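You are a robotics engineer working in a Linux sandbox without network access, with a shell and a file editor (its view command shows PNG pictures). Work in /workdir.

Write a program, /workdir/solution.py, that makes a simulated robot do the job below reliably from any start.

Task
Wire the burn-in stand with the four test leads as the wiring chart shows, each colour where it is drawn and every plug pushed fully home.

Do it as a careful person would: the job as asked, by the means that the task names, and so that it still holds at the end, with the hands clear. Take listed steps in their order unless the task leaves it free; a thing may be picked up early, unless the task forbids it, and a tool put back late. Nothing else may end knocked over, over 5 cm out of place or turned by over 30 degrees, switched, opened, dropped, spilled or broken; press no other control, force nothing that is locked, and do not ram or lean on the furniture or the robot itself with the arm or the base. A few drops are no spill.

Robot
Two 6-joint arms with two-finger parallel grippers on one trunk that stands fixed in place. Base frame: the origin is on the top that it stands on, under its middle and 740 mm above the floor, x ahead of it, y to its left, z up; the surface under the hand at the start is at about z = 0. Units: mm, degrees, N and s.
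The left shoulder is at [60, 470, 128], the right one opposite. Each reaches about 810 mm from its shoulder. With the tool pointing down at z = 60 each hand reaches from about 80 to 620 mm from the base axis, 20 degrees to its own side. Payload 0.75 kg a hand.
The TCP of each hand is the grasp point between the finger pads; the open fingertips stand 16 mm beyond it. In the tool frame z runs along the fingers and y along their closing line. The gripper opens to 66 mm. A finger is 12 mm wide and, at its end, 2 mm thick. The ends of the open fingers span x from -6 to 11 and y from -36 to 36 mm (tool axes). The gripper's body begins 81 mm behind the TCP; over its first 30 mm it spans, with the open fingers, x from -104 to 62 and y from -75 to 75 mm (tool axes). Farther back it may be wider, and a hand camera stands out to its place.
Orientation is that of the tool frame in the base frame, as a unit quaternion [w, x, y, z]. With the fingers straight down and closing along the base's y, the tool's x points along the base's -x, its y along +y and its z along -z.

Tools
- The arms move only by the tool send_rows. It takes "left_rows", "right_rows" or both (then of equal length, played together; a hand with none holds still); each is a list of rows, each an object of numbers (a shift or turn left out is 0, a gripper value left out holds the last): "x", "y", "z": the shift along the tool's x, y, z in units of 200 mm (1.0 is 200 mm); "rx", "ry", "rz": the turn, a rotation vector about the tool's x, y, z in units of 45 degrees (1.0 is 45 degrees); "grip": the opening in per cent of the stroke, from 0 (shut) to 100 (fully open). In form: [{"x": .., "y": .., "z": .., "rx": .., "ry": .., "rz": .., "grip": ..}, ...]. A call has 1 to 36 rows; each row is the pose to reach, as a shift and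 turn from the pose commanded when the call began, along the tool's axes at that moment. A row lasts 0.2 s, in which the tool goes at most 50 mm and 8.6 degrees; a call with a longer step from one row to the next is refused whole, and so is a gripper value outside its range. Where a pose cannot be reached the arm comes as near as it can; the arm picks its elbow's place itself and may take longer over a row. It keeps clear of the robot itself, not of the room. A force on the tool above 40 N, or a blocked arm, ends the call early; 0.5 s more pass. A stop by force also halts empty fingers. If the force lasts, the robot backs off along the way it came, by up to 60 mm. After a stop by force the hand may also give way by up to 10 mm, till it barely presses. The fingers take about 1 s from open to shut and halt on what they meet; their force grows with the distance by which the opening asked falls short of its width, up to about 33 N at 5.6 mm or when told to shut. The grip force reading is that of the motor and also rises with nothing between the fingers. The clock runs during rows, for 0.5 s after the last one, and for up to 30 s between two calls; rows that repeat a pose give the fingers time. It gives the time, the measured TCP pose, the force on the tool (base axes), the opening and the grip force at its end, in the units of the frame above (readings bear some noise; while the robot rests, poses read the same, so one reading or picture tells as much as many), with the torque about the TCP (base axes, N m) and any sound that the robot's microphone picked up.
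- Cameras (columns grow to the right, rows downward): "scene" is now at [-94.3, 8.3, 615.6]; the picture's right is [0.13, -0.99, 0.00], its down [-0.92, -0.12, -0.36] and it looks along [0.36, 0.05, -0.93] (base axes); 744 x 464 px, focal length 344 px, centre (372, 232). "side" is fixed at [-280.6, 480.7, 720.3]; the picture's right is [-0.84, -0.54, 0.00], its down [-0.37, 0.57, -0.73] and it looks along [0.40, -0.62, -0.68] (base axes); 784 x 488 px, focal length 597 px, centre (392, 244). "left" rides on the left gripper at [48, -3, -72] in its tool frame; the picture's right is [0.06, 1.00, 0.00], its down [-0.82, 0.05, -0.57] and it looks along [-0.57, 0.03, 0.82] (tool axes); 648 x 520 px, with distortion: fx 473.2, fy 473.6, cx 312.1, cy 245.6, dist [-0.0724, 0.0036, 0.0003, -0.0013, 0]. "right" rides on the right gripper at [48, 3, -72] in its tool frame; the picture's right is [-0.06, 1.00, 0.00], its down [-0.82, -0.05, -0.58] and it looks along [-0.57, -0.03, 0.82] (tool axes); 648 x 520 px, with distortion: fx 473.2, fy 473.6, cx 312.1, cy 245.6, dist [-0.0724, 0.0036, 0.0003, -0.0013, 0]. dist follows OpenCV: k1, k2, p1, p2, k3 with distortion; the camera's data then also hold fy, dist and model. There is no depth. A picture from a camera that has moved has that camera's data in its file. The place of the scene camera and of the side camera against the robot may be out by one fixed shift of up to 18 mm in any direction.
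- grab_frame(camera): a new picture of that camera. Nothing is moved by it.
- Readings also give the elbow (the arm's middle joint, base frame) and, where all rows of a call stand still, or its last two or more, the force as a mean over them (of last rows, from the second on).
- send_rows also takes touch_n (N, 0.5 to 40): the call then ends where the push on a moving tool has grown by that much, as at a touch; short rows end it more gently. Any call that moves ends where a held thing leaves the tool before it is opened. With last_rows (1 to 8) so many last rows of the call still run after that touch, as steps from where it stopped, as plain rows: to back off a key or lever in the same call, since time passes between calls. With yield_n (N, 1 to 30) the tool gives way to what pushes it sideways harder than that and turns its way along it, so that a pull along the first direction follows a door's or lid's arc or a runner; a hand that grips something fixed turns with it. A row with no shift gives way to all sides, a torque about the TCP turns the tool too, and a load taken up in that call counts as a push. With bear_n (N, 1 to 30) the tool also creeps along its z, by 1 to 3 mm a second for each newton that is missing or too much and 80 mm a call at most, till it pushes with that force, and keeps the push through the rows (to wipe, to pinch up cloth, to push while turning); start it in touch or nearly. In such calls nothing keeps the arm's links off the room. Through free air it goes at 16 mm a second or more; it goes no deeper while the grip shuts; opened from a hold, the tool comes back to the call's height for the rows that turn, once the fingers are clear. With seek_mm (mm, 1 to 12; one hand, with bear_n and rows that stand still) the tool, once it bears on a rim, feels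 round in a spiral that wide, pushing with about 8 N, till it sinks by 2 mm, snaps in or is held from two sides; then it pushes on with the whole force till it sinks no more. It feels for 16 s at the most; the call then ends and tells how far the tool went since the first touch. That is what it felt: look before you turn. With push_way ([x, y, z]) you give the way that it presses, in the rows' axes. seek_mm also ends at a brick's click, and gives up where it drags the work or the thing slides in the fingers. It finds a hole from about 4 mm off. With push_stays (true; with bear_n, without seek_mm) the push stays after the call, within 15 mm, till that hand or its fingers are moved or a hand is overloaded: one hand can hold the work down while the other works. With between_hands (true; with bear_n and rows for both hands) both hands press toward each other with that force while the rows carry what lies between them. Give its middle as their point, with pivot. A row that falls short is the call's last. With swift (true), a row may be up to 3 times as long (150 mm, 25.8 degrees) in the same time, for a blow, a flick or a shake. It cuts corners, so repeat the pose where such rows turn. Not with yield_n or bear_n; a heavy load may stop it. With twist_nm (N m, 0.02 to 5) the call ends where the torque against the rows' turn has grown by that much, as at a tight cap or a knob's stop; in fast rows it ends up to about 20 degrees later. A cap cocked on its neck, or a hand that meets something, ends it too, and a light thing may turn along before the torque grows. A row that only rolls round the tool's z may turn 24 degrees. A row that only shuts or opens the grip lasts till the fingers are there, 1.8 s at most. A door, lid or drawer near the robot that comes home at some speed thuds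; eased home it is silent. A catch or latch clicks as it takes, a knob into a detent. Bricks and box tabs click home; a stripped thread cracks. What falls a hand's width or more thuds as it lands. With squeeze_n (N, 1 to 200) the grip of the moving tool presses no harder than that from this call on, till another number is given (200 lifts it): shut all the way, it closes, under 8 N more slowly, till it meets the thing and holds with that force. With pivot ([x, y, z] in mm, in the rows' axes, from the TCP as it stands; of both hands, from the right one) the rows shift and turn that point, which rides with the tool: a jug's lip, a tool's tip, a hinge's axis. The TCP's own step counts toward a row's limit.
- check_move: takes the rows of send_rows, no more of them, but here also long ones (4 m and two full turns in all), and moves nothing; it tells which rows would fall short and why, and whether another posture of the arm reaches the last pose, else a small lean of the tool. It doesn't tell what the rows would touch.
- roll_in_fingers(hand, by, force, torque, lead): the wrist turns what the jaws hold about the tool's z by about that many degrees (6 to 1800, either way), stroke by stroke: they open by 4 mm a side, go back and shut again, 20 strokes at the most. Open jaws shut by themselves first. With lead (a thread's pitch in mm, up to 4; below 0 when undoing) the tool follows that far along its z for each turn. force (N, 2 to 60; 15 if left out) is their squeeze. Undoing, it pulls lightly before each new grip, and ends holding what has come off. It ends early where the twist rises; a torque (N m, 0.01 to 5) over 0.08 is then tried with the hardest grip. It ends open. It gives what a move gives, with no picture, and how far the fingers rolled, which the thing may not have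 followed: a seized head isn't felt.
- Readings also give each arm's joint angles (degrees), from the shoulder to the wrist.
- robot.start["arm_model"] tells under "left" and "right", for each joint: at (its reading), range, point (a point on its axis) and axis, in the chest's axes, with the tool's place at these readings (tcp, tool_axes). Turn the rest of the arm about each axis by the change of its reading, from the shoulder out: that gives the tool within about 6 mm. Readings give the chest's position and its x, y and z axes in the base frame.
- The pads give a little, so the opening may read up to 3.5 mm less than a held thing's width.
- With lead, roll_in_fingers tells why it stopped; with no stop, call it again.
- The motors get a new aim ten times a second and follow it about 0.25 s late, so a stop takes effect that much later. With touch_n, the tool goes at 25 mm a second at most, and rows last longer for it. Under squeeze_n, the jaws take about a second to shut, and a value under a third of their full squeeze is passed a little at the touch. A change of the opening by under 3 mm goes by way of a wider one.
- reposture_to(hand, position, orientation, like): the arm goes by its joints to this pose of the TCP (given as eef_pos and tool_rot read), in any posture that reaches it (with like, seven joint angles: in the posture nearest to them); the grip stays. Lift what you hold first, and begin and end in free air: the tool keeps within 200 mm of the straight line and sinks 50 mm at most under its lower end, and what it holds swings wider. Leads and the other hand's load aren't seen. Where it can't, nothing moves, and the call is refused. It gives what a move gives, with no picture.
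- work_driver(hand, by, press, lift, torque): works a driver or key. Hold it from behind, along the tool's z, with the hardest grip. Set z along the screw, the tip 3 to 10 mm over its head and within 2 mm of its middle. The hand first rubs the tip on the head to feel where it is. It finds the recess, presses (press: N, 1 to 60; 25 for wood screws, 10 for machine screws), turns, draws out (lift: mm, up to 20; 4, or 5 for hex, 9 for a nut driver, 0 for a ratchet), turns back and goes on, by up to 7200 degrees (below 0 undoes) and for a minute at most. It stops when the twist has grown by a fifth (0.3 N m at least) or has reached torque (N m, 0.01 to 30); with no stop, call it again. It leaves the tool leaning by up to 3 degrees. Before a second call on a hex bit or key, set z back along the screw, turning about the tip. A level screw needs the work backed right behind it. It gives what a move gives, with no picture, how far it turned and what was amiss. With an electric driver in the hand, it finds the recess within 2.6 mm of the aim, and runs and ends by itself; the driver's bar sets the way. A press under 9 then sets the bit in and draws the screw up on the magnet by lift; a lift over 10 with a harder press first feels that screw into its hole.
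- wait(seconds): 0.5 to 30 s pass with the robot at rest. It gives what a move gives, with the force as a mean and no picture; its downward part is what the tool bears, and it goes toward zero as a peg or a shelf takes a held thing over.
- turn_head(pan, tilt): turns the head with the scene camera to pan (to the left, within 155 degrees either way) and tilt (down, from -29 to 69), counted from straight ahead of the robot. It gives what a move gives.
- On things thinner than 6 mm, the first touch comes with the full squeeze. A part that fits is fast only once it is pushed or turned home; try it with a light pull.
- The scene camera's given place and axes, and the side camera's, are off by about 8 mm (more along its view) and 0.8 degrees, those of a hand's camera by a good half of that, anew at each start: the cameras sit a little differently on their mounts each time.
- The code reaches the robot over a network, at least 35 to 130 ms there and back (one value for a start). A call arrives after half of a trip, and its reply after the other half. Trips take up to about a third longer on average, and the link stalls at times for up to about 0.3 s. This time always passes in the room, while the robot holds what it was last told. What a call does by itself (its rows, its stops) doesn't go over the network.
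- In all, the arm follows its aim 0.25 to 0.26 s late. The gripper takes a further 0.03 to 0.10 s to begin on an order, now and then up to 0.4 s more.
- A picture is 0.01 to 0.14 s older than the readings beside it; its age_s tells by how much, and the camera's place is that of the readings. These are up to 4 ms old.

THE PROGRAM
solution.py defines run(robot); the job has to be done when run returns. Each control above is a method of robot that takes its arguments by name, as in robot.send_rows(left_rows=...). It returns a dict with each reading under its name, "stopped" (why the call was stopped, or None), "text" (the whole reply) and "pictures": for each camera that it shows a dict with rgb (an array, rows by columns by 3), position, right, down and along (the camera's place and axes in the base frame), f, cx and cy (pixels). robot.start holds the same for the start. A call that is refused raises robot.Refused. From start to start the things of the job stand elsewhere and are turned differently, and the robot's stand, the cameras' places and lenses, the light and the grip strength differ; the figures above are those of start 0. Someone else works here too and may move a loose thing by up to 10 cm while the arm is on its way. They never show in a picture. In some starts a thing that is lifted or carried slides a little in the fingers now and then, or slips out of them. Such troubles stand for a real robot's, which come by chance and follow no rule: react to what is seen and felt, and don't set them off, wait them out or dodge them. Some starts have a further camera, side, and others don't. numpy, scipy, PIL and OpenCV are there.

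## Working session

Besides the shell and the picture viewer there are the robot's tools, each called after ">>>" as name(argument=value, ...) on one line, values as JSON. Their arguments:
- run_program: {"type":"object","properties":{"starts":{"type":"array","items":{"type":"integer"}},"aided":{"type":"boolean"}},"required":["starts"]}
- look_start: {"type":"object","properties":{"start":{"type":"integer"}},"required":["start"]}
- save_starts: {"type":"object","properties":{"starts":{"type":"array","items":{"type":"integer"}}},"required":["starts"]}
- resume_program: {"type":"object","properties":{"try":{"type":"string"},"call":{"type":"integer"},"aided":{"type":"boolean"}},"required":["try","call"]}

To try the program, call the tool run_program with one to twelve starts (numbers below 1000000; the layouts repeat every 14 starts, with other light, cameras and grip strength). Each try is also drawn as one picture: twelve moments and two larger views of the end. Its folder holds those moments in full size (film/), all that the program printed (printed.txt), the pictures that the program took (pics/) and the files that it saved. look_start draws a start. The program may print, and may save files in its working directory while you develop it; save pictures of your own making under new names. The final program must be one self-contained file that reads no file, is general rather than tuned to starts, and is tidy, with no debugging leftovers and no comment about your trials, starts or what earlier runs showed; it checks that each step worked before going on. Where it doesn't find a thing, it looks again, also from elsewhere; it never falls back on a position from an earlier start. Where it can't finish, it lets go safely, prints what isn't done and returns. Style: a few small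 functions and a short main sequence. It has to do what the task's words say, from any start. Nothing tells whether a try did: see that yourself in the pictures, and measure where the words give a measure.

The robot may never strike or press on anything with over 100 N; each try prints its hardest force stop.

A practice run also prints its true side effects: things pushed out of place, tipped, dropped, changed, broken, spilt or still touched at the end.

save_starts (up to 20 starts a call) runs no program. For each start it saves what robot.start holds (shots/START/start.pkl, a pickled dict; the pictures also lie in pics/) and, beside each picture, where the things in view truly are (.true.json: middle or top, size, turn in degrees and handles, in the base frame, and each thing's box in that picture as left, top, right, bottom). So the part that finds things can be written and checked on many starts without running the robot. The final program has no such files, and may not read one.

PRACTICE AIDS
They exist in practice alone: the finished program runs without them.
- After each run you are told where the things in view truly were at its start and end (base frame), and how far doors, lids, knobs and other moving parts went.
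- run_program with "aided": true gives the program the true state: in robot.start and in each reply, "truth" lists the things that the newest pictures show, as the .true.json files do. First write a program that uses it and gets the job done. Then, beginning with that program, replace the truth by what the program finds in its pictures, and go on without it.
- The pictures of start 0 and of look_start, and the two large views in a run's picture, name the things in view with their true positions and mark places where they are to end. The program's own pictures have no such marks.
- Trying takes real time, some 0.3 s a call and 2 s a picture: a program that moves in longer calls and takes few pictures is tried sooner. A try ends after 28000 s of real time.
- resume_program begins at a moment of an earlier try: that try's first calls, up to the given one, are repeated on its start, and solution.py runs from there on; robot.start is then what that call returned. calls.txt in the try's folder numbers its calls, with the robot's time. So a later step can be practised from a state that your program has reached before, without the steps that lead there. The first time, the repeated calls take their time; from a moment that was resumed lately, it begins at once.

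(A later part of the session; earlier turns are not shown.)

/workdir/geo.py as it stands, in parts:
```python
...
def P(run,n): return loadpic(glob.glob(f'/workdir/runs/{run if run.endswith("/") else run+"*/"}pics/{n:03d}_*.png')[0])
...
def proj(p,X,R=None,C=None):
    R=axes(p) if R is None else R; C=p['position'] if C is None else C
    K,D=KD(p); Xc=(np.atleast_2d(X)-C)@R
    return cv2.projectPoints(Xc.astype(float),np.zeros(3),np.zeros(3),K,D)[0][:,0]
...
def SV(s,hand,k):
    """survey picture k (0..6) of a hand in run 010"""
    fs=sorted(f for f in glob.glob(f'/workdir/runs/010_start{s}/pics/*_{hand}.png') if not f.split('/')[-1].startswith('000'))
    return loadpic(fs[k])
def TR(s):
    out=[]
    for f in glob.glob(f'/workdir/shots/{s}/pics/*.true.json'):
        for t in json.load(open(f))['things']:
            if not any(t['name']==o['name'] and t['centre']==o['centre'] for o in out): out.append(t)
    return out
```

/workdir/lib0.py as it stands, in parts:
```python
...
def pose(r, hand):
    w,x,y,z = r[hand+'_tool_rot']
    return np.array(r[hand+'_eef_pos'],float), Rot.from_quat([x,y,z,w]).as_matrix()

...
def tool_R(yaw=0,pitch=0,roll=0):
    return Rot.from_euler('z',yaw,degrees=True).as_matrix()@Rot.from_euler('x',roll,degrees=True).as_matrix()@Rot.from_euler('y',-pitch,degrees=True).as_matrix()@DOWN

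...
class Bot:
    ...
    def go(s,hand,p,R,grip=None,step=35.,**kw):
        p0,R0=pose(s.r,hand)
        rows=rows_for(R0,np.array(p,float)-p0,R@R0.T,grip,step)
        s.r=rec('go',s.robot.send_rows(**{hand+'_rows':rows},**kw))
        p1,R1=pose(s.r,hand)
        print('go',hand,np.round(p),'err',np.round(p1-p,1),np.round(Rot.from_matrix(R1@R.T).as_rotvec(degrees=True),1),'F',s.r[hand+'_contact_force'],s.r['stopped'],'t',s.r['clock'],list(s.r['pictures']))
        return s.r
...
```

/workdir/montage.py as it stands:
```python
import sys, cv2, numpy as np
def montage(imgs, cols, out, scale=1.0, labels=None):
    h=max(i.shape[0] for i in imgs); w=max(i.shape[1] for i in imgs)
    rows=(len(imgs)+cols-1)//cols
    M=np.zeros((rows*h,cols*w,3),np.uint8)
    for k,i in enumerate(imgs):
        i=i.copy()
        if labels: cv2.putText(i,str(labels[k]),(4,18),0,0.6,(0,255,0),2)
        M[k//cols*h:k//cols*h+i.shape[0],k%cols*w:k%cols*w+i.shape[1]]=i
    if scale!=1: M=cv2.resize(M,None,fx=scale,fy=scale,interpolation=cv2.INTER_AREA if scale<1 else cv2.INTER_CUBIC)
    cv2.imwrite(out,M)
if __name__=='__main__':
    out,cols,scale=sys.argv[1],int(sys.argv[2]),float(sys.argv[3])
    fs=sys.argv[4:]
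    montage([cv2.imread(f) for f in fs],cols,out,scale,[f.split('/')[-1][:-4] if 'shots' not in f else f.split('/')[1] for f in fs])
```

View /workdir/v/a.png

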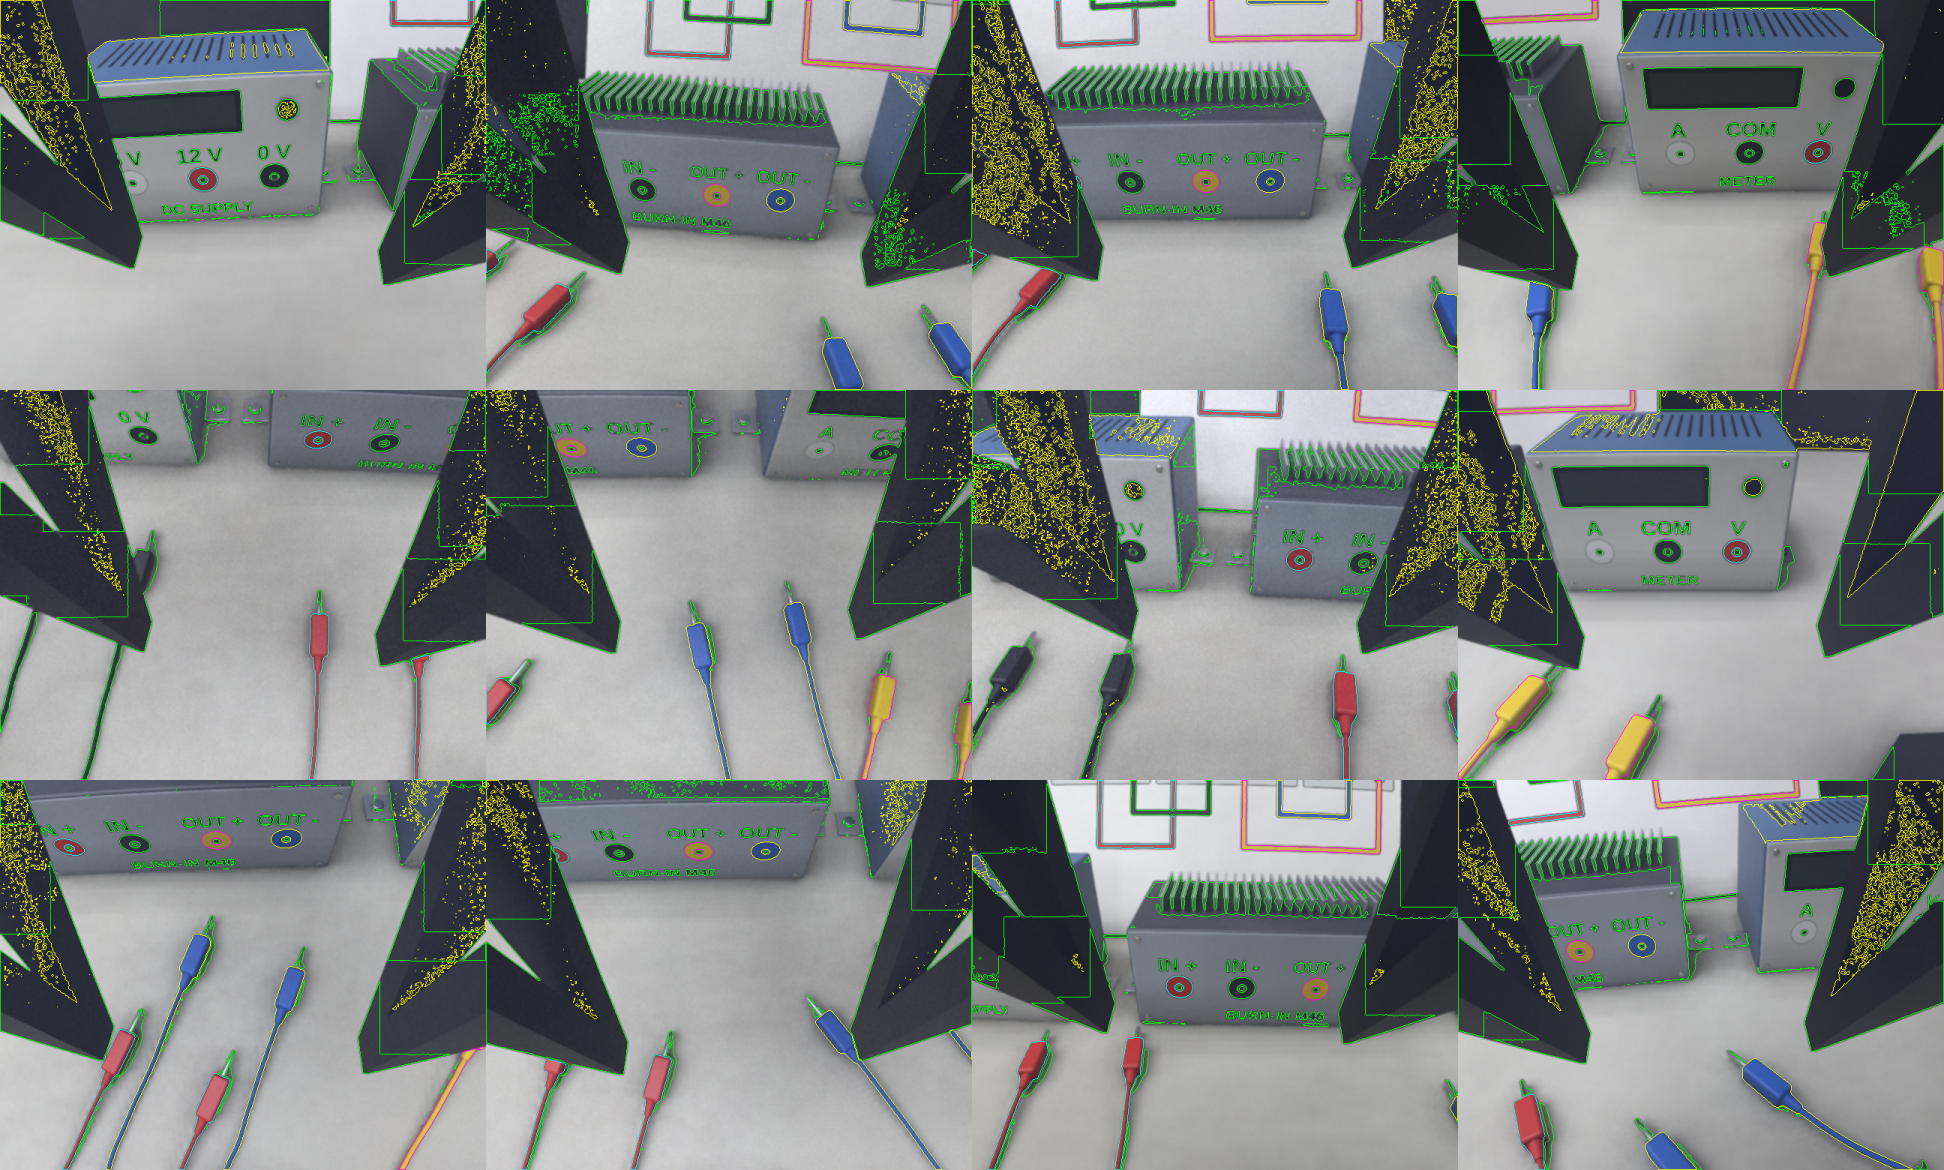

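```bash
cd /workdir && cat > vis.py <<'EOF'
import cv2
import numpy as np
from scipy.ndimage import map_coordinates
from scipy.spatial.transform import Rotation

# Channel weights under which each lead colour stands out against grey.
COLOURS = {"red": (1, -.7, -.3), "yellow": (.5, .5, -1), "blue": (-.8, -.2, 1), "black": (-.33, -.34, -.33)}
BODY_HALF, BODY_SIDE, BODY_ROUND, BOOT, PIN = 15.0, 6.5, 1.8, 10.0, 18.0
DISC = 10.0
# Outline of the finger on the tool's +y side, with y counted from its pad.
FINGER = np.array([[16.4, 19, -30], [6.8, 0, 16], [-2.9, 0, 16], [-20.6, 4.4, -40]])
X, Y, Z = np.eye(3)


def turn(degrees):
    return Rotation.from_rotvec(np.array(degrees, float), degrees=True).as_matrix()


def turn_of(matrix):
    return Rotation.from_matrix(matrix).as_rotvec(degrees=True)


def unit(v):
    return v / np.linalg.norm(v, axis=-1, keepdims=True)


class View:
    """A white-balanced picture with its camera."""

    def __init__(self, picture):
        rgb = cv2.GaussianBlur(np.asarray(picture["rgb"], np.float32), (0, 0), 0.8)
        grey = rgb.mean(2)
        self.rgb = rgb / np.median(rgb[grey >= np.percentile(grey, 70)], axis=0)
        self.lens = np.array([[picture["f"], 0, picture["cx"]], [0, picture["fy"], picture["cy"]], [0, 0, 1.0]])
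        self.dist = np.array(picture["dist"], float)
        self.place = np.array(picture["position"], float)
        self.axes = Rotation.from_matrix(np.c_[picture["right"], picture["down"], picture["along"]]).as_matrix()
        self.hidden = np.zeros(grey.shape, np.uint8)

    def project(self, points):
        p = (np.asarray(points, float) - self.place) @ self.axes
        x, y = np.moveaxis(p[..., :2] / np.maximum(p[..., 2:], 1), -1, 0)
        r2 = np.minimum(x * x + y * y, 2)
        k1, k2, p1, p2, k3 = self.dist
        k = 1 + r2 * (k1 + r2 * (k2 + r2 * k3))
        u = x * k + 2 * p1 * x * y + p2 * (r2 + 2 * x * x)
        v = y * k + 2 * p2 * x * y + p1 * (r2 + 2 * y * y)
        return np.stack([u, v], -1) * np.diag(self.lens)[:2] + self.lens[:2, 2]

    def rays(self, pixels):
        n = cv2.undistortPoints(np.array(pixels, float).reshape(-1, 1, 2), self.lens, self.dist)[:, 0]
        return unit(np.c_[n, np.ones(len(n))] @ self.axes.T)

    def on_plane(self, pixels, point, normal):
        rays = self.rays(pixels)
        return self.place + rays * ((point - self.place) @ normal / (rays @ normal))[:, None]

    def sees(self, pixels):
        height, width = self.hidden.shape
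        u, v = np.moveaxis(np.round(pixels).astype(int), -1, 0)
        inside = (u > 1) & (u < width - 2) & (v > 1) & (v < height - 2)
        return inside & (self.hidden[np.clip(v, 0, height - 1), np.clip(u, 0, width - 1)] == 0)

    def hide(self, points, margin):
        hull = cv2.convexHull(np.round(self.project(points)).astype(np.int32))
        cv2.fillConvexPoly(self.hidden, hull, 1)
        cv2.polylines(self.hidden, [hull], True, 1, 2 * margin)

    def mask(self, colour, darker=0.6):
        r, g, b = np.moveaxis(self.rgb, -1, 0)
        top = self.rgb.max(2)
        if colour == "black":
            around = cv2.morphologyEx(np.where(self.hidden, 0.6, top).astype(np.float32), cv2.MORPH_CLOSE, np.ones((91, 91), np.uint8))
            found = (top < darker * around) & (top - self.rgb.min(2) < 0.17)
        else:
            lead = {"red": r - np.maximum(g, b), "yellow": np.minimum(r, g) - b, "blue": b - np.maximum(r, g)}[colour]
            found = lead > 0.22 * top + 0.04
        return (found & (self.hidden == 0)).astype(np.uint8)

    def strength(self, colour, pixels):
        return sample(self.rgb @ np.float32(COLOURS[colour]), pixels)


def sample(image, pixels):
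    return map_coordinates(image, [pixels[..., 1], pixels[..., 0]], order=1, mode="nearest")


def edge_offsets(view, pixels, normals, colours, reach):
    """How far along each normal the colour falls off most steeply, and by how much it falls there."""
    steps = np.arange(-reach - 1.5, reach + 1.6, 0.5)
    lines = pixels[:, None] + normals[:, None] * steps[:, None]
    values = sum(sample(view.rgb[..., k], lines) * colours[:, k:k + 1] for k in range(3))
    fall, steps = values[:, :-4] - values[:, 4:], steps[2:-2]
    best = np.argmax((fall * np.exp(-0.5 * (steps / reach) ** 2))[:, 1:-1], axis=1) + 1
    a, b, c = (fall[np.arange(len(best)), best + k] for k in (-1, 0, 1))
    return steps[best] + 0.5 * np.clip((a - c) / np.minimum(2 * (a + c - 2 * b), -1e-9), -1, 1), b


class Fit:
    def __init__(self, place, axes, agree=0.0, seen=0.0):
        self.place, self.axes, self.agree, self.seen = place, axes, agree, seen


def fit_outline(view, outline, place, axes, slack, reaches=(8, 5, 3, 2, 2), expect=None):
    """Moves a pose till its outline lies on the picture's edges. slack: how far it may shift and turn."""
    place0, axes0 = expect or (place, axes)
    stiff = np.asarray(slack, float) ** -2
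    for reach in reaches:
        points, outs, colours = outline(view, place, axes)
        seen = view.sees(view.project(points))
        if seen.sum() < 10:
            return Fit(place, axes)
        points, outs, colours = points[seen], outs[seen], colours[seen]
        pixels = view.project(points)
        normals = unit(view.project(points + 0.1 * outs) - pixels)
        offsets, falls = edge_offsets(view, pixels, normals, colours, reach)
        moves = list(axes0.T) + [np.radians(np.cross(a, points - place)) for a in axes0.T]
        slope = np.stack([((view.project(points + 0.01 * m) - pixels) * normals).sum(1) * 100 for m in moves], 1)
        away = (np.array([place - place0, turn_of(axes @ axes0.T)]) @ axes0).ravel()
        step = np.zeros(6)
        for width in (reach, reach / 2, reach / 3, reach / 3):
            weights = (falls > 0.025) * 0.5 / (1 + ((offsets - slope @ step) / width) ** 2) ** 2
            step = np.linalg.solve(slope.T @ (slope * weights[:, None]) + np.diag(stiff), slope.T @ (weights * offsets) - stiff * away)
        place, axes = place + axes0 @ step[:3], turn(axes0 @ step[3:]) @ axes
    agree = (np.abs(offsets - slope @ step) < 1) & (falls > 0.025)
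    fit = Fit(place, axes, agree.mean(), seen.mean())
    fit.dbg = (pixels + normals * offsets[:, None], agree, offsets - slope @ step, seen)
    return fit


def edge_points(view, starts, ends, inside, count):
    """Points along straight edges, each with the direction that leads out of the outline there."""
    outs = unit(np.cross(ends - starts, starts - view.place))
    outs *= np.sign(((starts - inside) * outs).sum(1, keepdims=True))
    points = np.linspace(starts, ends, count, axis=1)
    return points.reshape(-1, 3), np.repeat(outs, count, axis=0)


def finger_outline(view, place, axes):
    points, outs = [], []
    for side in (1, -1):
        corners = place + ((FINGER + 33 * Y) * (1, side, 1)) @ axes.T
        starts, ends = corners[[1, 1, 2]], corners[[0, 2, 3]]
        p, o = edge_points(view, starts + (ends - starts) * [[.03], [.15], [.03]], starts + (ends - starts) * [[.35], [.85], [.45]], corners.mean(0), 12)
        points.append(p), outs.append(o)
    return np.concatenate(points), np.concatenate(outs), np.tile(COLOURS["black"], (72, 1))


def disc_outline(discs):
    """discs: colour and y of each disc in a face whose x leads into the sockets."""
    angles = np.linspace(0, 2 * np.pi, 48, endpoint=False)
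    ring = np.c_[0 * angles, np.cos(angles), np.sin(angles)]

    def outline(view, place, axes):
        points = place + np.concatenate([DISC * ring + y * Y for _, y in discs]) @ axes.T
        along = np.tile(np.cross(X, ring), (len(discs), 1)) @ axes.T
        outs = unit(np.cross(along, points - view.place))
        outs *= np.sign(np.cross(along, axes[:, 0]) * outs).sum(1, keepdims=True) * 0 + np.sign((np.cross(along, axes[:, 0]) * outs).sum(1, keepdims=True))
        return points, outs, np.repeat([COLOURS[colour] for colour, _ in discs], len(ring), axis=0)
    return outline


def find_discs(view):
    """The coloured socket discs in a view, as (colour, fit)."""
    found = []
    for colour in COLOURS:
        for contour in cv2.findContours(view.mask(colour, 0.72), cv2.RETR_EXTERNAL, cv2.CHAIN_APPROX_NONE)[0]:
            area = cv2.contourArea(contour)
            if not 250 < area < 6000:
                continue
            centre, sizes, _ = cv2.fitEllipse(contour)
            if abs(area / (np.pi / 4 * sizes[0] * sizes[1]) - 1) > 0.08 or max(sizes) > 2.5 * min(sizes):
                continue
            ray = view.rays([centre])[0]
            reach = DISC * view.lens[0, 0] * np.sqrt(np.pi * abs(ray[0]) / area / (ray @ view.axes[:, 2]) ** 3)
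            fit = fit_outline(view, disc_outline([(colour, 0)]), view.place + ray * reach, np.eye(3), [30, 30, 30, .1, 8, 8], (4, 2, 2))
            if fit.agree * fit.seen > 0.8:
                found.append((colour, fit))
    return found
EOF
cat > dv.py <<'EOF'
from vis import *
import pickle
from geo import SV,TR,loadpic
from montage import montage
np.set_printoptions(precision=1,suppress=True,linewidth=170)
M=pickle.load(open('mount.pkl','rb'))
_c={}
def mount(s,h):
    if (s,h) not in _c:
        vs=[View(SV(s,h,k)) for k in range(3)]
        v=vs[0]; v.rgb=np.max([x.rgb for x in vs],0); v.place,v.axes=M[h]
        f=fit_outline(v,finger_outline,np.zeros(3),np.eye(3),[5,5,5,.3,.3,.3],(45,25,10,5,3,2,2))
        _c[s,h]=(f.axes.T@(v.place-f.place),f.axes.T@v.axes,f)
    return _c[s,h]
def hide_fingers(v,p,R,half):
    for side in (1,-1):
        c=FINGER+half*Y; c=np.r_[c,[c[1]+(c[0]-c[1])*1.45,c[2]+(c[3]-c[2])*1.6,[-20,60,-60]]]
        v.hide(p+(c*(1,side,1))@R.T,5)
def sview(s,h,k):
    v=View(SV(s,h,k)); R=v.axes@M[h][1].T; p=v.place-R@M[h][0]
    c,a,_=mount(s,h); v.place,v.axes=p+R@c,R@a; v.tcp,v.R=p,R
    hide_fingers(v,p,R,33)
    return v
def img(v):
    im=np.clip(v.rgb[:,:,::-1]*190,0,255).astype(np.uint8).copy()
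    im[v.hidden>0]=im[v.hidden>0]//2+np.uint8([0,40,0])
    return im
def dots(im,px,col=(0,255,0),S=1,r=1):
    for q in np.atleast_2d(px): cv2.circle(im,tuple(np.round((q+.5)*S-.5).astype(int)),r,col,-1)
EOF
cat > t7.py <<'EOF'
from dv import *
ims=[]
for s in range(12):
  for h in ('left','right'):
    c,a,f=mount(s,h); print(s,h,c-M[h][0],round(f.agree,2),end=' | ')
  print()
for s in (0,6):
  for h in ('left','right'):
    for k in (0,1,2,4,5,6):
        v=sview(s,h,k); im=img(v); ds=find_discs(v)
        print(s,h,k,[(c[:3],f.place.round().astype(int).tolist(),turn_of(f.axes)[1:].round().astype(int).tolist()) for c,f in ds])
        for c,f in ds: dots(im,f.dbg[0])
        if k in(1,5): ims.append(im[::-1,::-1])
montage(ims,4,'v/a.png',0.6)
EOF
python3 t7.py
```

```text
0 left [-3.3  2.1  1.2] 0.67 | 0 right [ 0.4 -3.8  2.9] 0.67 | 
1 left [-3.3  1.8 -1.2] 0.67 | 1 right [ 0.4 -3.5 -1.3] 0.67 | 
2 left [ 0.9 -1.   1.4] 0.67 | 2 right [-3.5  0.2  1.8] 0.67 | 
3 left [ 3.3 -4.6 -4.1] 0.65 | 3 right [-5.6 -2.7  1.4] 0.67 | 
4 left [ 0.8  3.  -3. ] 0.68 | 4 right [ 2.2  3.2 -5.6] 0.65 | 
5 left [ 4.6 -5.1 -4.9] 0.65 | 5 right [ 2.6 -0.3 -0.4] 0.69 | 
6 left [ 5.   6.5 -3.1] 0.69 | 6 right [-3.1 -9.3 -0.1] 0.71 | 
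7 left [-2.4  1.7 -1.7] 0.67 | 7 right [-1.9 -2.2 -0.8] 0.67 | 
8 left [-7.3 -4.4  3.1] 0.65 | 8 right [ 2.1 -2.5 -7. ] 0.67 | 
9 left [ 4.7  3.6 -6.1] 0.67 | 9 right [-3.4  0.8 -7.2] 0.67 | 
10 left [ 2.9  0.2 -1.1] 0.64 | 10 right [ 5.5  3.9 -8.9] 0.65 | 
11 left [-2.4  3.7  0.6] 0.65 | 11 right [ 0.9 -3.2 -9.7] 0.67 | 
0 left 0 [('red', [305, 212, 37], [-1, 5])]
0 left 1 [('red', [286, 210, 41], [-1, 6]), ('bla', [286, 161, 47], [-1, 5])]
0 left 2 [('red', [284, 34, 43], [0, 6]), ('yel', [294, -67, 42], [0, 5]), ('blu', [300, -114, 40], [0, 5]), ('bla', [285, -12, 47], [0, 5])]
0 left 4 [('red', [279, 26, 41], [0, 4]), ('yel', [288, -74, 47], [0, 4]), ('bla', [280, -20, 46], [0, 4])]
0 left 5 [('red', [281, 201, 38], [0, 4]), ('bla', [380, 142, 49], [2, 3]), ('bla', [279, 152, 44], [0, 4])]
0 left 6 []
0 right 0 [('red', [292, -353, 39], [1, 2]), ('bla', [365, -377, 11], [3, 1]), ('bla', [286, -304, 44], [1, 2])]
0 right 1 [('yel', [289, -83, 40], [1, 2]), ('blu', [292, -129, 39], [1, 2])]
0 right 2 [('red', [292, 20, 42], [0, 2]), ('yel', [296, -81, 43], [0, 2]), ('bla', [291, -25, 46], [0, 2])]
0 right 4 [('red', [294, 18, 44], [-1, 1]), ('yel', [296, -82, 47], [-1, 1]), ('bla', [291, -27, 48], [-1, 1])]
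0 right 5 [('yel', [293, -85, 43], [-1, 1]), ('blu', [297, -130, 43], [0, 1]), ('bla', [524, -69, -55], [3, 0])]
0 right 6 [('red', [299, -355, 44], [0, 1]), ('bla', [402, -383, 53], [1, 0]), ('bla', [501, -293, -46], [4, 0]), ('bla', [292, -306, 46], [-1, 1])]
6 left 0 [('red', [296, 303, 39], [-2, 0]), ('bla', [373, 207, 6], [2, -1]), ('bla', [293, 255, 44], [-2, 0])]
6 left 1 [('red', [293, 126, 42], [-2, 0]), ('bla', [291, 248, 45], [-2, 0]), ('bla', [291, 81, 45], [-2, 1])]
6 left 2 [('yel', [292, 21, 40], [-1, 1]), ('blu', [295, -26, 38], [-1, 1]), ('bla', [288, 74, 44], [-2, 1])]
6 left 4 [('yel', [289, 14, 45], [-1, 0]), ('blu', [290, -32, 45], [-2, 0]), ('bla', [286, 68, 46], [-2, 0])]
6 left 5 [('red', [289, 118, 46], [-1, -1]), ('bla', [395, 268, 48], [0, 1]), ('bla', [285, 73, 50], [-2, -1])]
6 left 6 [('red', [294, 293, 46], [-2, 0]), ('bla', [399, 196, 54], [1, -1]), ('bla', [288, 246, 50], [-2, 0])]
6 right 0 [('red', [296, -253, 38], [-1, 0]), ('bla', [366, -230, 11], [2, 0]), ('bla', [291, -207, 44], [-1, 0])]
6 right 1 [('red', [294, -252, 40], [-1, -1]), ('blu', [297, -27, 38], [-1, 0]), ('bla', [289, -201, 46], [-1, -1])]
6 right 2 [('red', [294, 121, 42], [-1, 0]), ('yel', [292, 20, 43], [-1, -1]), ('blu', [294, -27, 40], [-1, -1]), ('bla', [291, 73, 46], [-1, -1])]
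6 right 4 [('yel', [289, 22, 44], [-1, 0]), ('blu', [291, -24, 42], [-1, 0]), ('bla', [286, 75, 47], [-1, 0])]
6 right 5 [('bla', [490, -227, -47], [3, 0]), ('bla', [285, -198, 45], [-1, 0])]
6 right 6 [('red', [292, -250, 42], [-1, 0]), ('bla', [390, -227, 48], [0, 1])]
```

View /workdir/v/a.png

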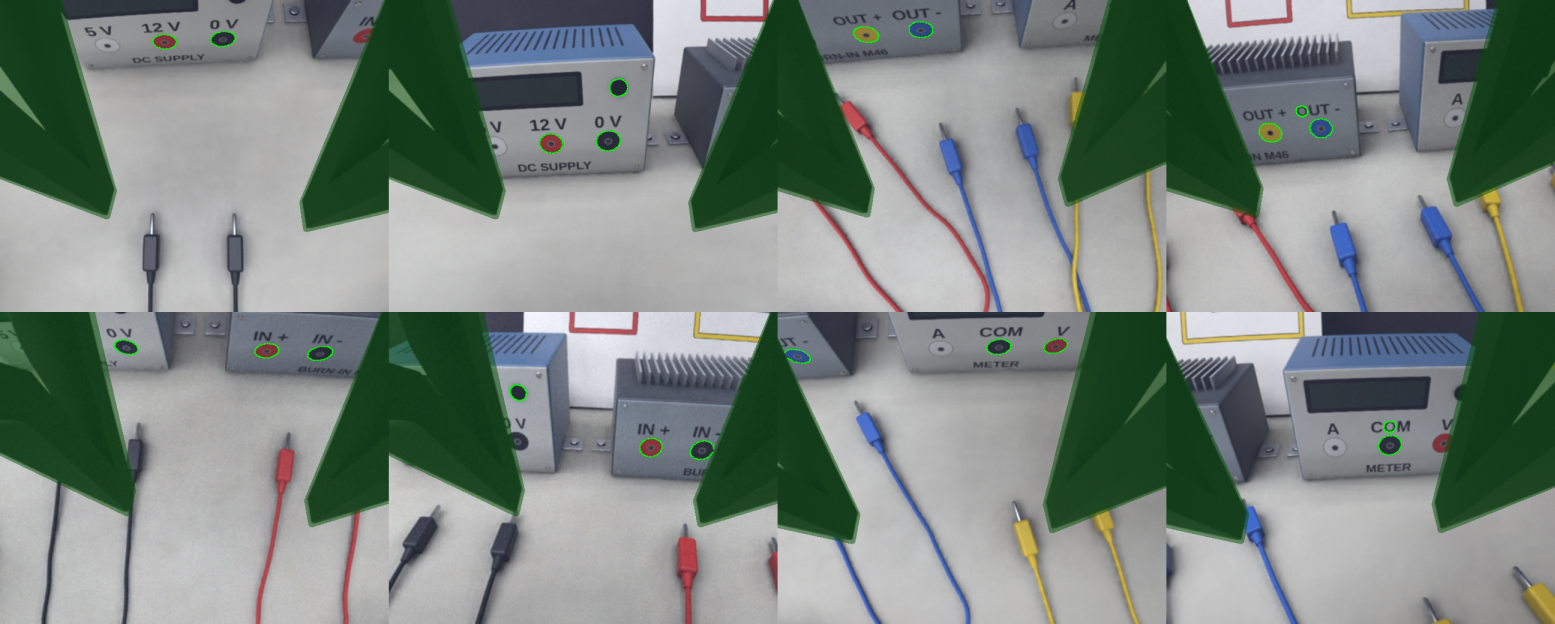

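```bash
cd /workdir && cat >> vis.py <<'EOF'


def plug_corners(place, axes, less=0.0):
    signs = np.array([[x, y, z] for x in (-1, 1) for y in (-1, 1) for z in (-1, 1)])
    return place + (signs * (np.array([BODY_HALF, BODY_SIDE, BODY_SIDE]) - less)) @ axes.T


def plug_outline(colour):
    """A plug's body and boot, with x toward its pin."""
    def outline(view, place, axes):
        corners = plug_corners(place, axes, BODY_ROUND)
        ring = cv2.convexHull(view.project(corners).astype(np.float32), returnPoints=False)[:, 0]
        points, outs = edge_points(view, corners[ring], corners[np.roll(ring, -1)], place, 14)
        points = points + BODY_ROUND * outs
        side = unit(np.cross(axes[:, 0], place - view.place))
        free = (outs @ axes[:, 0] > -0.2) | (np.abs((points - place) @ side) > 5.5)
        share = np.tile(np.linspace(0.35, 0.9, 6), 2)[:, None]
        sides = np.repeat([side, -side], 6, axis=0)
        boot = place - axes[:, 0] * (BODY_HALF + BOOT * share) + sides * (4.5 - 1.1 * share)
        points, outs = np.r_[points[free], boot], np.r_[outs[free], sides]
        return points, outs, np.tile(COLOURS[colour], (len(points), 1))
    return outline


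def plug_heading(view, mask, place):
    """The turn about the vertical under which a plug and its cable cover the mask best."""
    inside = np.array([[x, 0, 0] for x in (-44, -40, -36, -22, -18, -12, -6, 0, 6, 12)])
    beside = np.array([[x, y, 0] for x in (-12, -4, 4, 12) for y in (-13, 13)] + [[40, 0, 0], [44, 0, 0], [24, 6, 0], [24, -6, 0]])
    soft = cv2.GaussianBlur(mask.astype(np.float32), (0, 0), 2)
    turns = [turn(angle * Z) for angle in range(0, 360, 6)]
    return max(turns, key=lambda t: sample(soft, view.project(place + inside @ t.T)).sum() - sample(soft, view.project(place + beside @ t.T)).sum())


def find_plugs(view, colour, level=BODY_SIDE):
    """Fits of the plugs of one colour that lie about at that height."""
    mask = view.mask(colour)
    holes = cv2.morphologyEx(mask, cv2.MORPH_CLOSE, np.ones((5, 5), np.uint8))
    rows, columns = np.indices(mask.shape)
    sink = -np.stack([(columns - view.lens[0, 2]) / view.lens[0, 0], (rows - view.lens[1, 2]) / view.lens[1, 1], 1 + 0 * rows], -1) @ view.axes[2]
    scale = (view.place[2] - level) / np.maximum(sink, 1e-3) / view.lens[0, 0]
    cores = (cv2.distanceTransform(holes, cv2.DIST_L2, 5) * scale > 4.8) & (sink > 0.35)
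    count, _, stats, centres = cv2.connectedComponentsWithStats(cores.astype(np.uint8))
    found = []
    for area, centre in zip(stats[1:, 4], centres[1:]):
        if not 12 < area * sample(scale, centre[None])[0] ** 2 < 600:
            continue
        place = view.on_plane([centre], level * Z, Z)[0]
        fit = fit_outline(view, plug_outline(colour), place, plug_heading(view, mask, place), [12, 12, 12, 4, 4, 30], (10, 6, 4, 3, 2, 2))
        found.append(fit)
    return found
EOF
cat > t8.py <<'EOF'
from dv import *
import sys,time
bad=[];rows=[]
c,a,f=mount(0,'left'); print(f.dbg[2].reshape(6,12).mean(1))
for s in range(12):
  T=[t for t in TR(s) if t['name'].endswith('plug')]
  for h in ('left','right'):
    for k in (0,1,2,4,5,6):
        v=sview(s,h,k)
        for col in COLOURS:
            fs=find_plugs(v,col)
            tt=[(np.array(t['centre'])-4*turn([0,0,t['yaw']+90])[:,0],t['yaw']+90) for t in T if t['name'].startswith(col)]
            used=set()
            for f in fs:
                d=[np.linalg.norm(f.place-c) for c,_ in tt]; i=int(np.argmin(d)); e=turn_of(f.axes@turn([0,0,-tt[i][1]]))
                true=d[i]<32
                rows.append((s,h=='left',k,list(COLOURS).index(col),true,f.agree,f.seen,*(f.place-tt[i][0]),*e))
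                if true: used.add(i)
                if (true and f.seen>0.9 and (f.agree<0.6 or abs(e[2])>15)) or (not true and f.agree*f.seen>0.5):
                    S=3;im=cv2.resize(img(v),None,fx=S,fy=S,interpolation=cv2.INTER_CUBIC); dots(im,v.project(plug_outline(col)(v,f.place,f.axes)[0]),S=S,r=2)
                    c=(v.project(f.place)*S).astype(int); im=cv2.copyMakeBorder(im,400,400,400,400,0)[c[1]+200:c[1]+600,c[0]+250:c[0]+550][::-1,::-1].copy()
                    cv2.putText(im,f'{s}{h[0]}{k} {true} {f.agree:.2f} {e[2]:.0f}',(3,20),0,.7,(0,0,255),2); bad.append(im)
pickle.dump(rows,open('v/rows.pkl','wb'))
R=np.array(rows,float)
for ci,col in enumerate(COLOURS):
    t=R[(R[:,3]==ci)&(R[:,4]==1)&(R[:,6]>0.9)]; fl=R[(R[:,3]==ci)&(R[:,4]==0)]
    print(col,len(t),'agree pct',np.percentile(t[:,5],[0,5,25,50])*100,'err',t[:,7:].mean(0),t[:,7:].std(0),'false',len(fl),np.sort(fl[:,5]*fl[:,6])[-5:]*100)
print(len(bad)); montage(bad[:36],9,'v/a.png',0.65)
EOF
time python3 t8.py
```

```text
[-0.2 -0.1  1.8  0.2  0.   2.2]
red 69 agree pct [55.  76.5 91.5 93.3] err [  5.1   0.5 -10.5   0.6  -0.4   1.4] [6.6 7.5 4.3 2.4 1.2 2.4] false 0 []
yellow 42 agree pct [59.5 66.9 90.4 92.1] err [  6.8  -0.6 -10.6   0.7  -0.1   0. ] [7.3 9.3 5.5 2.9 1.4 2.7] false 4 [ 75.3  76.6  91.5 100. ]
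blue 61 agree pct [54.4 72.8 91.5 94.7] err [  8.   -0.8 -10.2  -0.4  -0.3   0.5] [7.3 7.7 4.  2.3 1.  2.8] false 8 [26.7 27.7 32.1 34.9 64.6]
black 52 agree pct [43.2 83.2 93.5 96.8] err [ 3.4 -3.  -6.8 -0.  -0.3  1.4] [8.3 6.4 3.1 0.9 0.9 2.3] false 309 [64.9 68.3 68.7 73.5 74.7]
57
real	0m25.689s
user	0m25.804s
sys	0m0.340s
```

View /workdir/v/a.png

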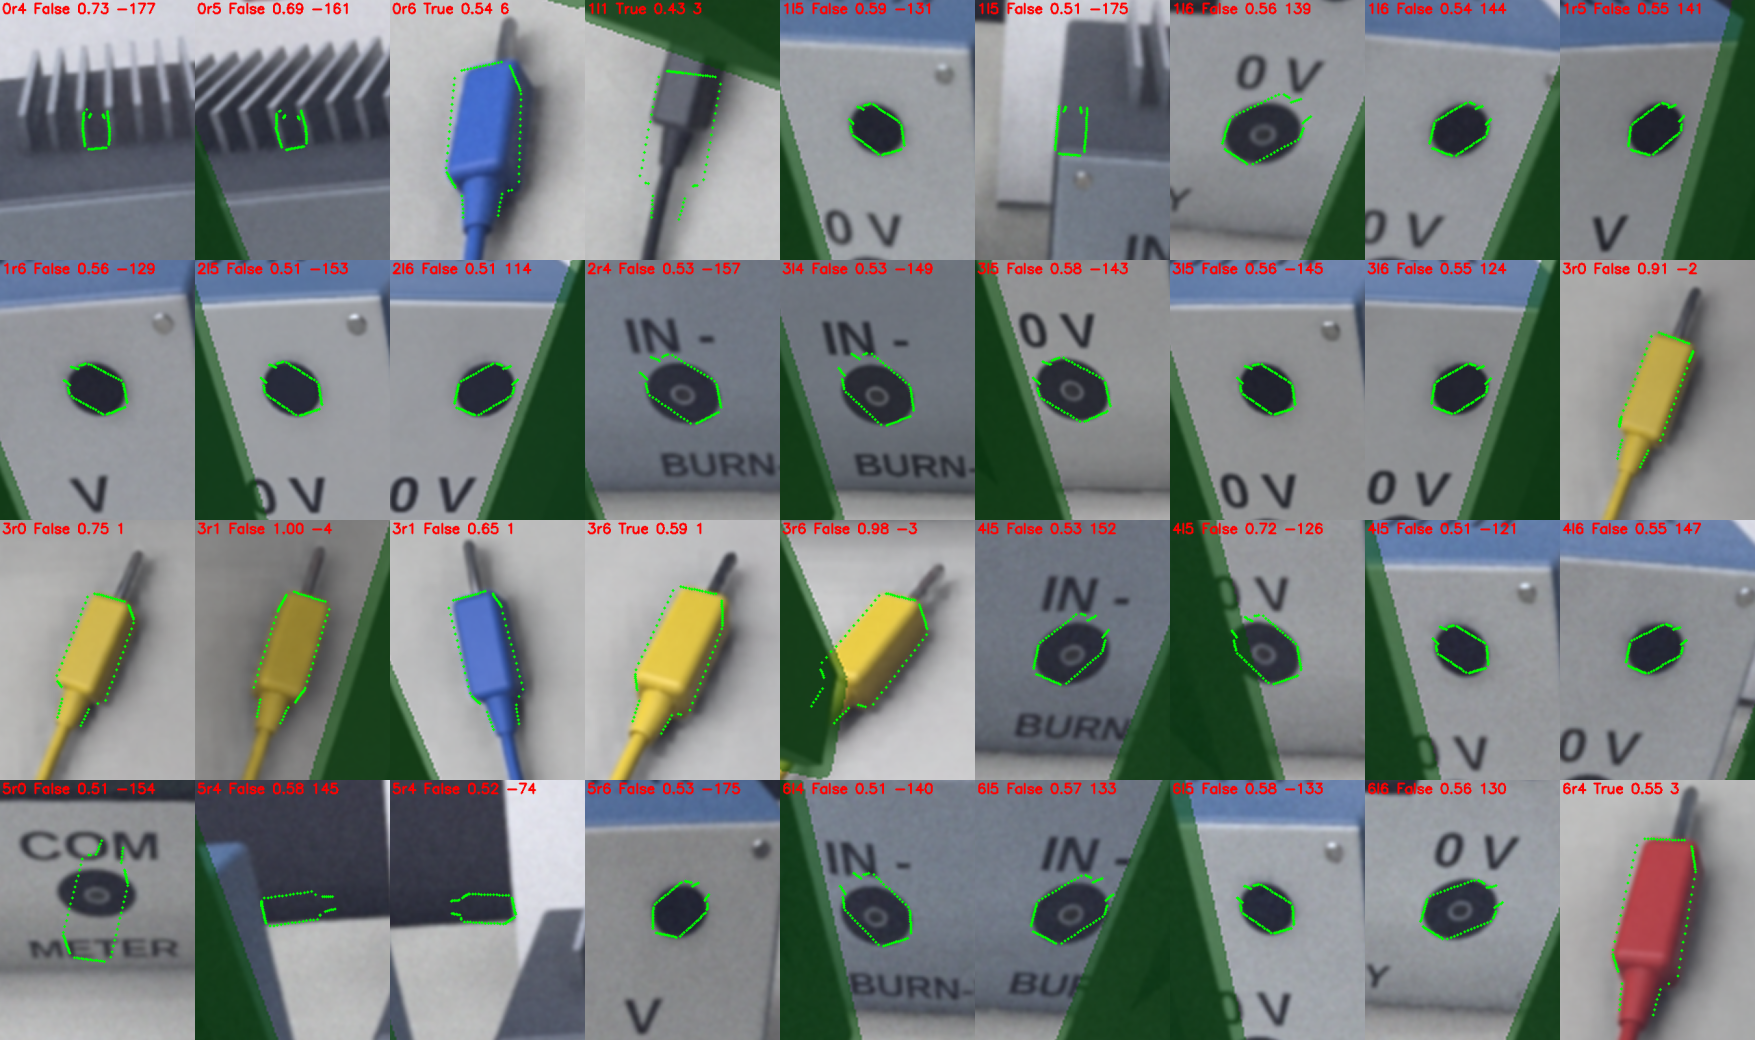

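```bash
cd /workdir && cat > t9.py <<'EOF'
from dv import *
import vis
from scipy.optimize import minimize
items=[]
for s in range(12):
  for h in ('left','right'):
    for k in (1,2,4,5):
        v=sview(s,h,k)
        for col in ('red','yellow','blue'):
            for f in find_plugs(v,col):
                if f.seen>0.99 and f.agree>0.5 and np.linalg.norm(f.place-v.place)<215: items.append((v,col,f,k))
items=items[::2]; print(len(items))
def cost(x,show=False):
    vis.BODY_HALF,vis.BODY_ROUND=x[:2]
    r=[];z=[]
    for v,col,f,k in items:
        g=fit_outline(v,plug_outline(col),f.place,f.axes,[60,60,60,4,4,30],(4,3,2))
        e=g.dbg[2][:-12]; r.append(np.mean(np.minimum(e**2,1))); z.append((k>3,g.place[2],g.dbg[2][-12:].reshape(2,6).mean(0)))
    if show: print(x,np.sqrt(np.mean(r)).round(3)*100,np.mean([a[1] for a in z if a[0]]).round(1),np.mean([a[1] for a in z if not a[0]]).round(1),np.mean([a[2] for a in z],0))
    return np.mean(r)
for half in (15,16,17,18):
    for rd in (1,2,3): cost([half,rd],True)
EOF
time python3 t9.py
```

```text
1
[15, 1] 39.4 -3.2 nan [-0.1 -0.2 -0.1 -0.4 -0.4 -0.5]
[15, 2] 25.900000000000002 0.9 nan [-0.4 -0.5 -0.4 -0.5 -0.5 -0.7]
[15, 3] 22.400000000000002 4.7 nan [-0.3 -0.7 -0.7 -0.7 -0.9 -1. ]
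[16, 1] 49.4 -8.0 nan [ 0.  -0.3 -0.2 -0.3 -0.2 -0.4]
[16, 2] 42.9 -4.9 nan [-0.3 -0.4 -0.5 -0.6 -0.6 -0.8]
[16, 3] 30.2 -0.7 nan [-0.5 -0.6 -0.5 -0.7 -0.9 -0.9]
[17, 1] 58.5 -15.0 nan [ 0.2  0.2  0.3  0.1 -0.1 -0.1]
[17, 2] 59.4 -11.6 nan [-0.2 -0.1 -0.2 -0.5 -0.3 -0.5]
[17, 3] 53.7 -6.9 nan [-0.4 -0.4 -0.5 -0.4 -0.6 -0.5]
[18, 1] 65.4 -22.2 nan [0.6 0.2 0.5 0.4 0.3 0.5]
[18, 2] 63.3 -17.2 nan [ 0.   0.2 -0.1 -0.2 -0.2 -0.3]
[18, 3] 60.6 -14.3 nan [-0.2 -0.5 -0.6 -0.6 -0.6 -0.7]
numpy/_core/fromnumeric.py:3860: RuntimeWarning: Mean of empty slice.
  return _methods._mean(a, axis=axis, dtype=dtype,
numpy/_core/_methods.py:144: RuntimeWarning: invalid value encountered in scalar divide
  ret = ret.dtype.type(ret / rcount)

real	0m12.080s
user	0m12.009s
sys	0m0.327s
```

```bash
cd /workdir && sed -i 's/<215/<290/; s/for half in (15,16,17,18)/for half in (14,14.5,15,15.5)/; s/for rd in (1,2,3)/for rd in (1,2,3,4)/; s/np.sqrt(np.mean(r)).round(3)\*100/round(np.sqrt(np.mean(r))*100,1)/' t9.py && time python3 t9.py && python3 - <<'EOF'
from dv import *
from geo import P
ims=[]
for run,n,c in [('002',63,(1666,1455)),('002',63,(1450,1470)),('002',61,(904,1455)),('003',4,(332,360)),('002',54,(752,940))]:
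    im=P(run,n)['rgb'][::-1,::-1,::-1]; u,w=c[0]%648,c[1]%520
    im=cv2.copyMakeBorder(im,100,100,100,100,0)[w:w+200,u+40:u+160]
    ims.append(cv2.resize(cv2.convertScaleAbs(im,alpha=1.3),None,fx=3,fy=3,interpolation=cv2.INTER_CUBIC))
montage(ims,5,'v/a.png')
EOF
```

```text
66
[14, 1] 48.3 -1.4 -1.4 [-0.5 -0.5 -0.5 -0.6 -0.6 -0.7]
[14, 2] 41.0 2.9 -2.2 [-0.4 -0.5 -0.5 -0.6 -0.7 -0.7]
[14, 3] 36.9 7.2 0.5 [-0.6 -0.6 -0.7 -0.7 -0.8 -0.8]
[14, 4] 35.6 11.9 3.0 [-0.8 -0.8 -0.9 -0.9 -1.  -1. ]
[14.5, 1] 43.9 -3.4 -5.4 [-0.5 -0.5 -0.5 -0.6 -0.7 -0.7]
[14.5, 2] 34.9 1.6 -4.5 [-0.6 -0.6 -0.6 -0.7 -0.8 -0.8]
[14.5, 3] 32.1 6.5 -0.6 [-0.7 -0.8 -0.8 -0.9 -0.9 -1. ]
[14.5, 4] 33.9 11.4 3.0 [-1.  -1.  -1.  -1.1 -1.1 -1.2]
[15, 1] 39.0 -6.2 -10.5 [-0.4 -0.4 -0.5 -0.5 -0.6 -0.7]
[15, 2] 30.2 -0.6 -7.0 [-0.6 -0.6 -0.7 -0.7 -0.8 -0.8]
[15, 3] 28.2 4.7 -2.7 [-0.8 -0.9 -0.9 -1.  -1.  -1. ]
[15, 4] 31.3 11.1 1.6 [-1.  -1.1 -1.2 -1.2 -1.3 -1.4]
[15.5, 1] 35.5 -8.8 -16.5 [-0.3 -0.3 -0.4 -0.4 -0.5 -0.6]
[15.5, 2] 29.0 -3.2 -11.7 [-0.5 -0.6 -0.6 -0.7 -0.8 -0.8]
[15.5, 3] 30.0 3.0 -5.6 [-0.8 -0.9 -0.9 -1.  -1.  -1.1]
[15.5, 4] 31.1 10.0 -0.3 [-1.1 -1.2 -1.2 -1.3 -1.4 -1.5]
real	0m14.314s
user	0m14.160s
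sys	0m0.448s
```

View /workdir/v/a.png

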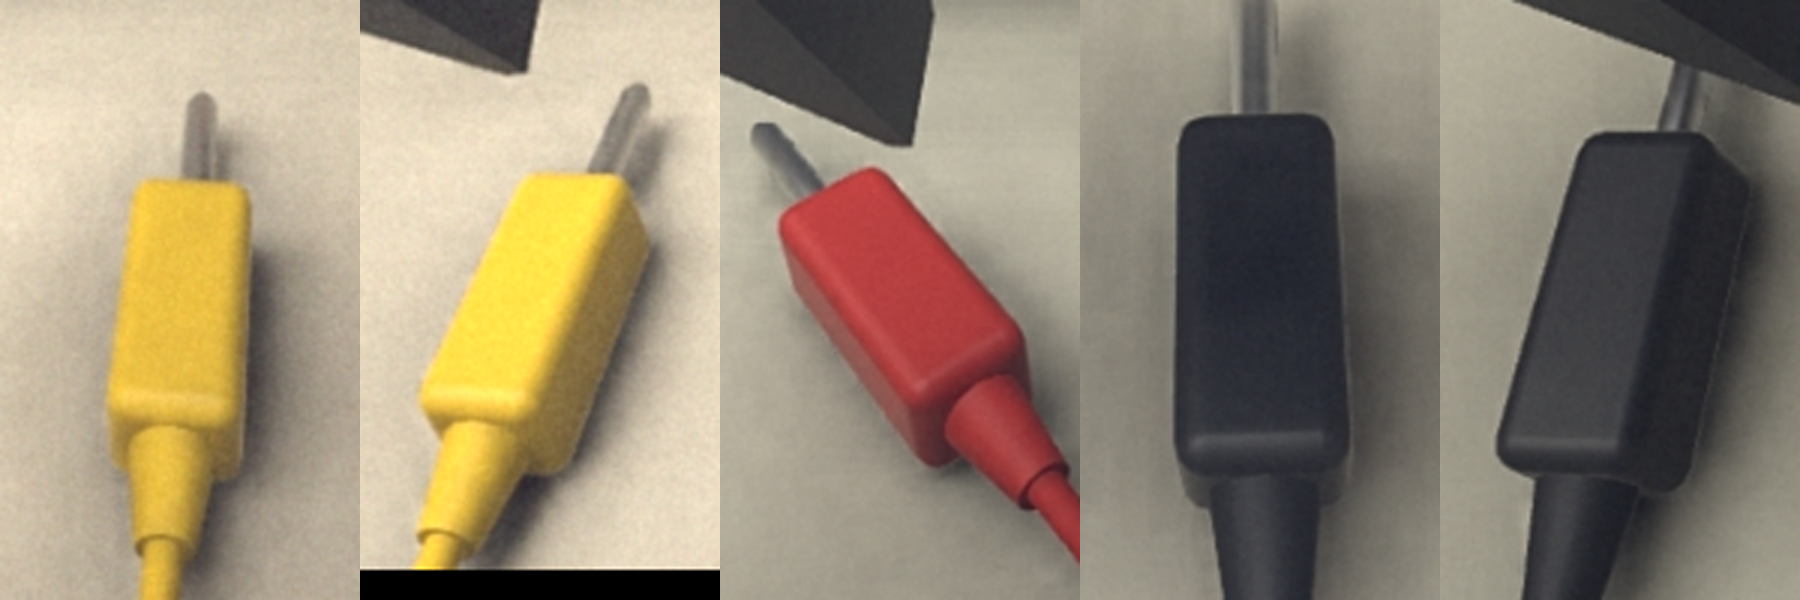

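```bash
cd /workdir && cat lib0.py > solution.py && cat >> solution.py <<'EOF'
def run(robot):
    b=Bot(robot)
    b.go('right',[280,-450,300],tool_R()); b.go('left',[200,250,200],tool_R())
    out={}
    p0,R0=pose(b.r,'left')
    def chk(p,R):
        sh=R0.T@(np.array(p,float)-p0); rv=Rot.from_matrix(R0.T@R).as_rotvec(degrees=True)
        row=dict(zip(('x','y','z','rx','ry','rz'),map(float,np.r_[sh/200,rv/45])))
        try: r=robot.check_move(left_rows=[row])
        except robot.Refused as e: return {'text':'REFUSED '+str(e)}
        return r
    for x in (30,70,110,150,200,250):
        for y in (-200,-150,-100,-50,0,50,100,150,200,250,300,350,400,450):
            for yaw in (-60,-30,0,30,60):
                out[x,y,yaw,18]=chk([x,y,19],tool_R(yaw,18))
            out[x,y,0,0]=chk([x,y,19],tool_R(0,0))
    for y in (-200,-150,-100,-50,0):
        for roll in (-20,0,20):
            out['ins',y,roll]=chk([280,y,50],tool_R(0,18,roll))
    for yaw in range(-170,180,20):
        for y in (0,200,350): out['yaw',y,yaw]=chk([190,y,19],tool_R(yaw,0))
    pickle.dump(out,open('chk.pkl','wb'))
EOF
python3 - <<'EOF'
import pickle
st=pickle.load(open('/workdir/shots/0/start.pkl','rb'))
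print(st['arm_model']['left'])
L=pickle.load(open('/workdir/runs/009_start0/log.pkl','rb'))
for t,r in L[-14:]:
    if 'left_eef_pos' in r: print(t,r['left_eef_pos'],r['left_contact_force'],r.get('left_mean force'),r['left_gripper_width'],r['stopped'],[l for l in r['text'].split('\n') if not l.startswith(('left','right','chest','head','clock','stopped'))])
EOF
sed -n '/^def run/,$p' runs/009_start0/solution.py
```

```text
{'at': [62.51, 32.48, 0.0, 37.56, 0.02, 110.88, 62.19], 'range': [[-175.0, 175.0], [-104.0, 70.0], [0.0, 0.0], [2.0, 178.0], [-175.0, 175.0], [-105.0, 126.0], [-175.0, 175.0]], 'point': [[60.0, 470.0, -48.0], [60.0, 470.0, 0.0], [60.0, 470.0, 0.0], [157.6, 282.5, 221.1], [244.3, 115.7, 289.4], [287.7, 32.4, 323.5], [286.9, 33.8, 218.8]], 'axis': [[0.0, 0.0, -1.0], [0.8871, 0.4616, 0.0], [0.0, 0.0, 0.0], [0.8871, 0.4616, 0.0], [-0.4339, 0.8338, -0.3413], [0.8872, 0.4615, -0.0004], [0.0078, -0.0141, 0.9999]], 'slides': [False, False, False, False, False, False, False], 'tcp': [286.3, 35.2, 123.8], 'tool_axes': [[-1.0, 0.0049, 0.007], [0.005, 0.9999, 0.014], [-0.007, 0.014, -0.9999]]}
start [242.5, 140.9, 54.8] [1.2, -2.6, -1.7] None 11.9 None []
def run(robot):
    b=Bot(robot)
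    a=np.array([np.cos(np.radians(8)),np.sin(np.radians(8)),0])
    p,R=pose(b.r,'left'); way=(R.T@a).tolist()
    for f in (10,15,20,25,30):
        b.r=robot.send_rows(left_rows=[{}]*12,bear_n=f,push_way=way,yield_n=2); brief(b.r); print(b.r['left_tool_rot'])
        tr(b)
    save()
```

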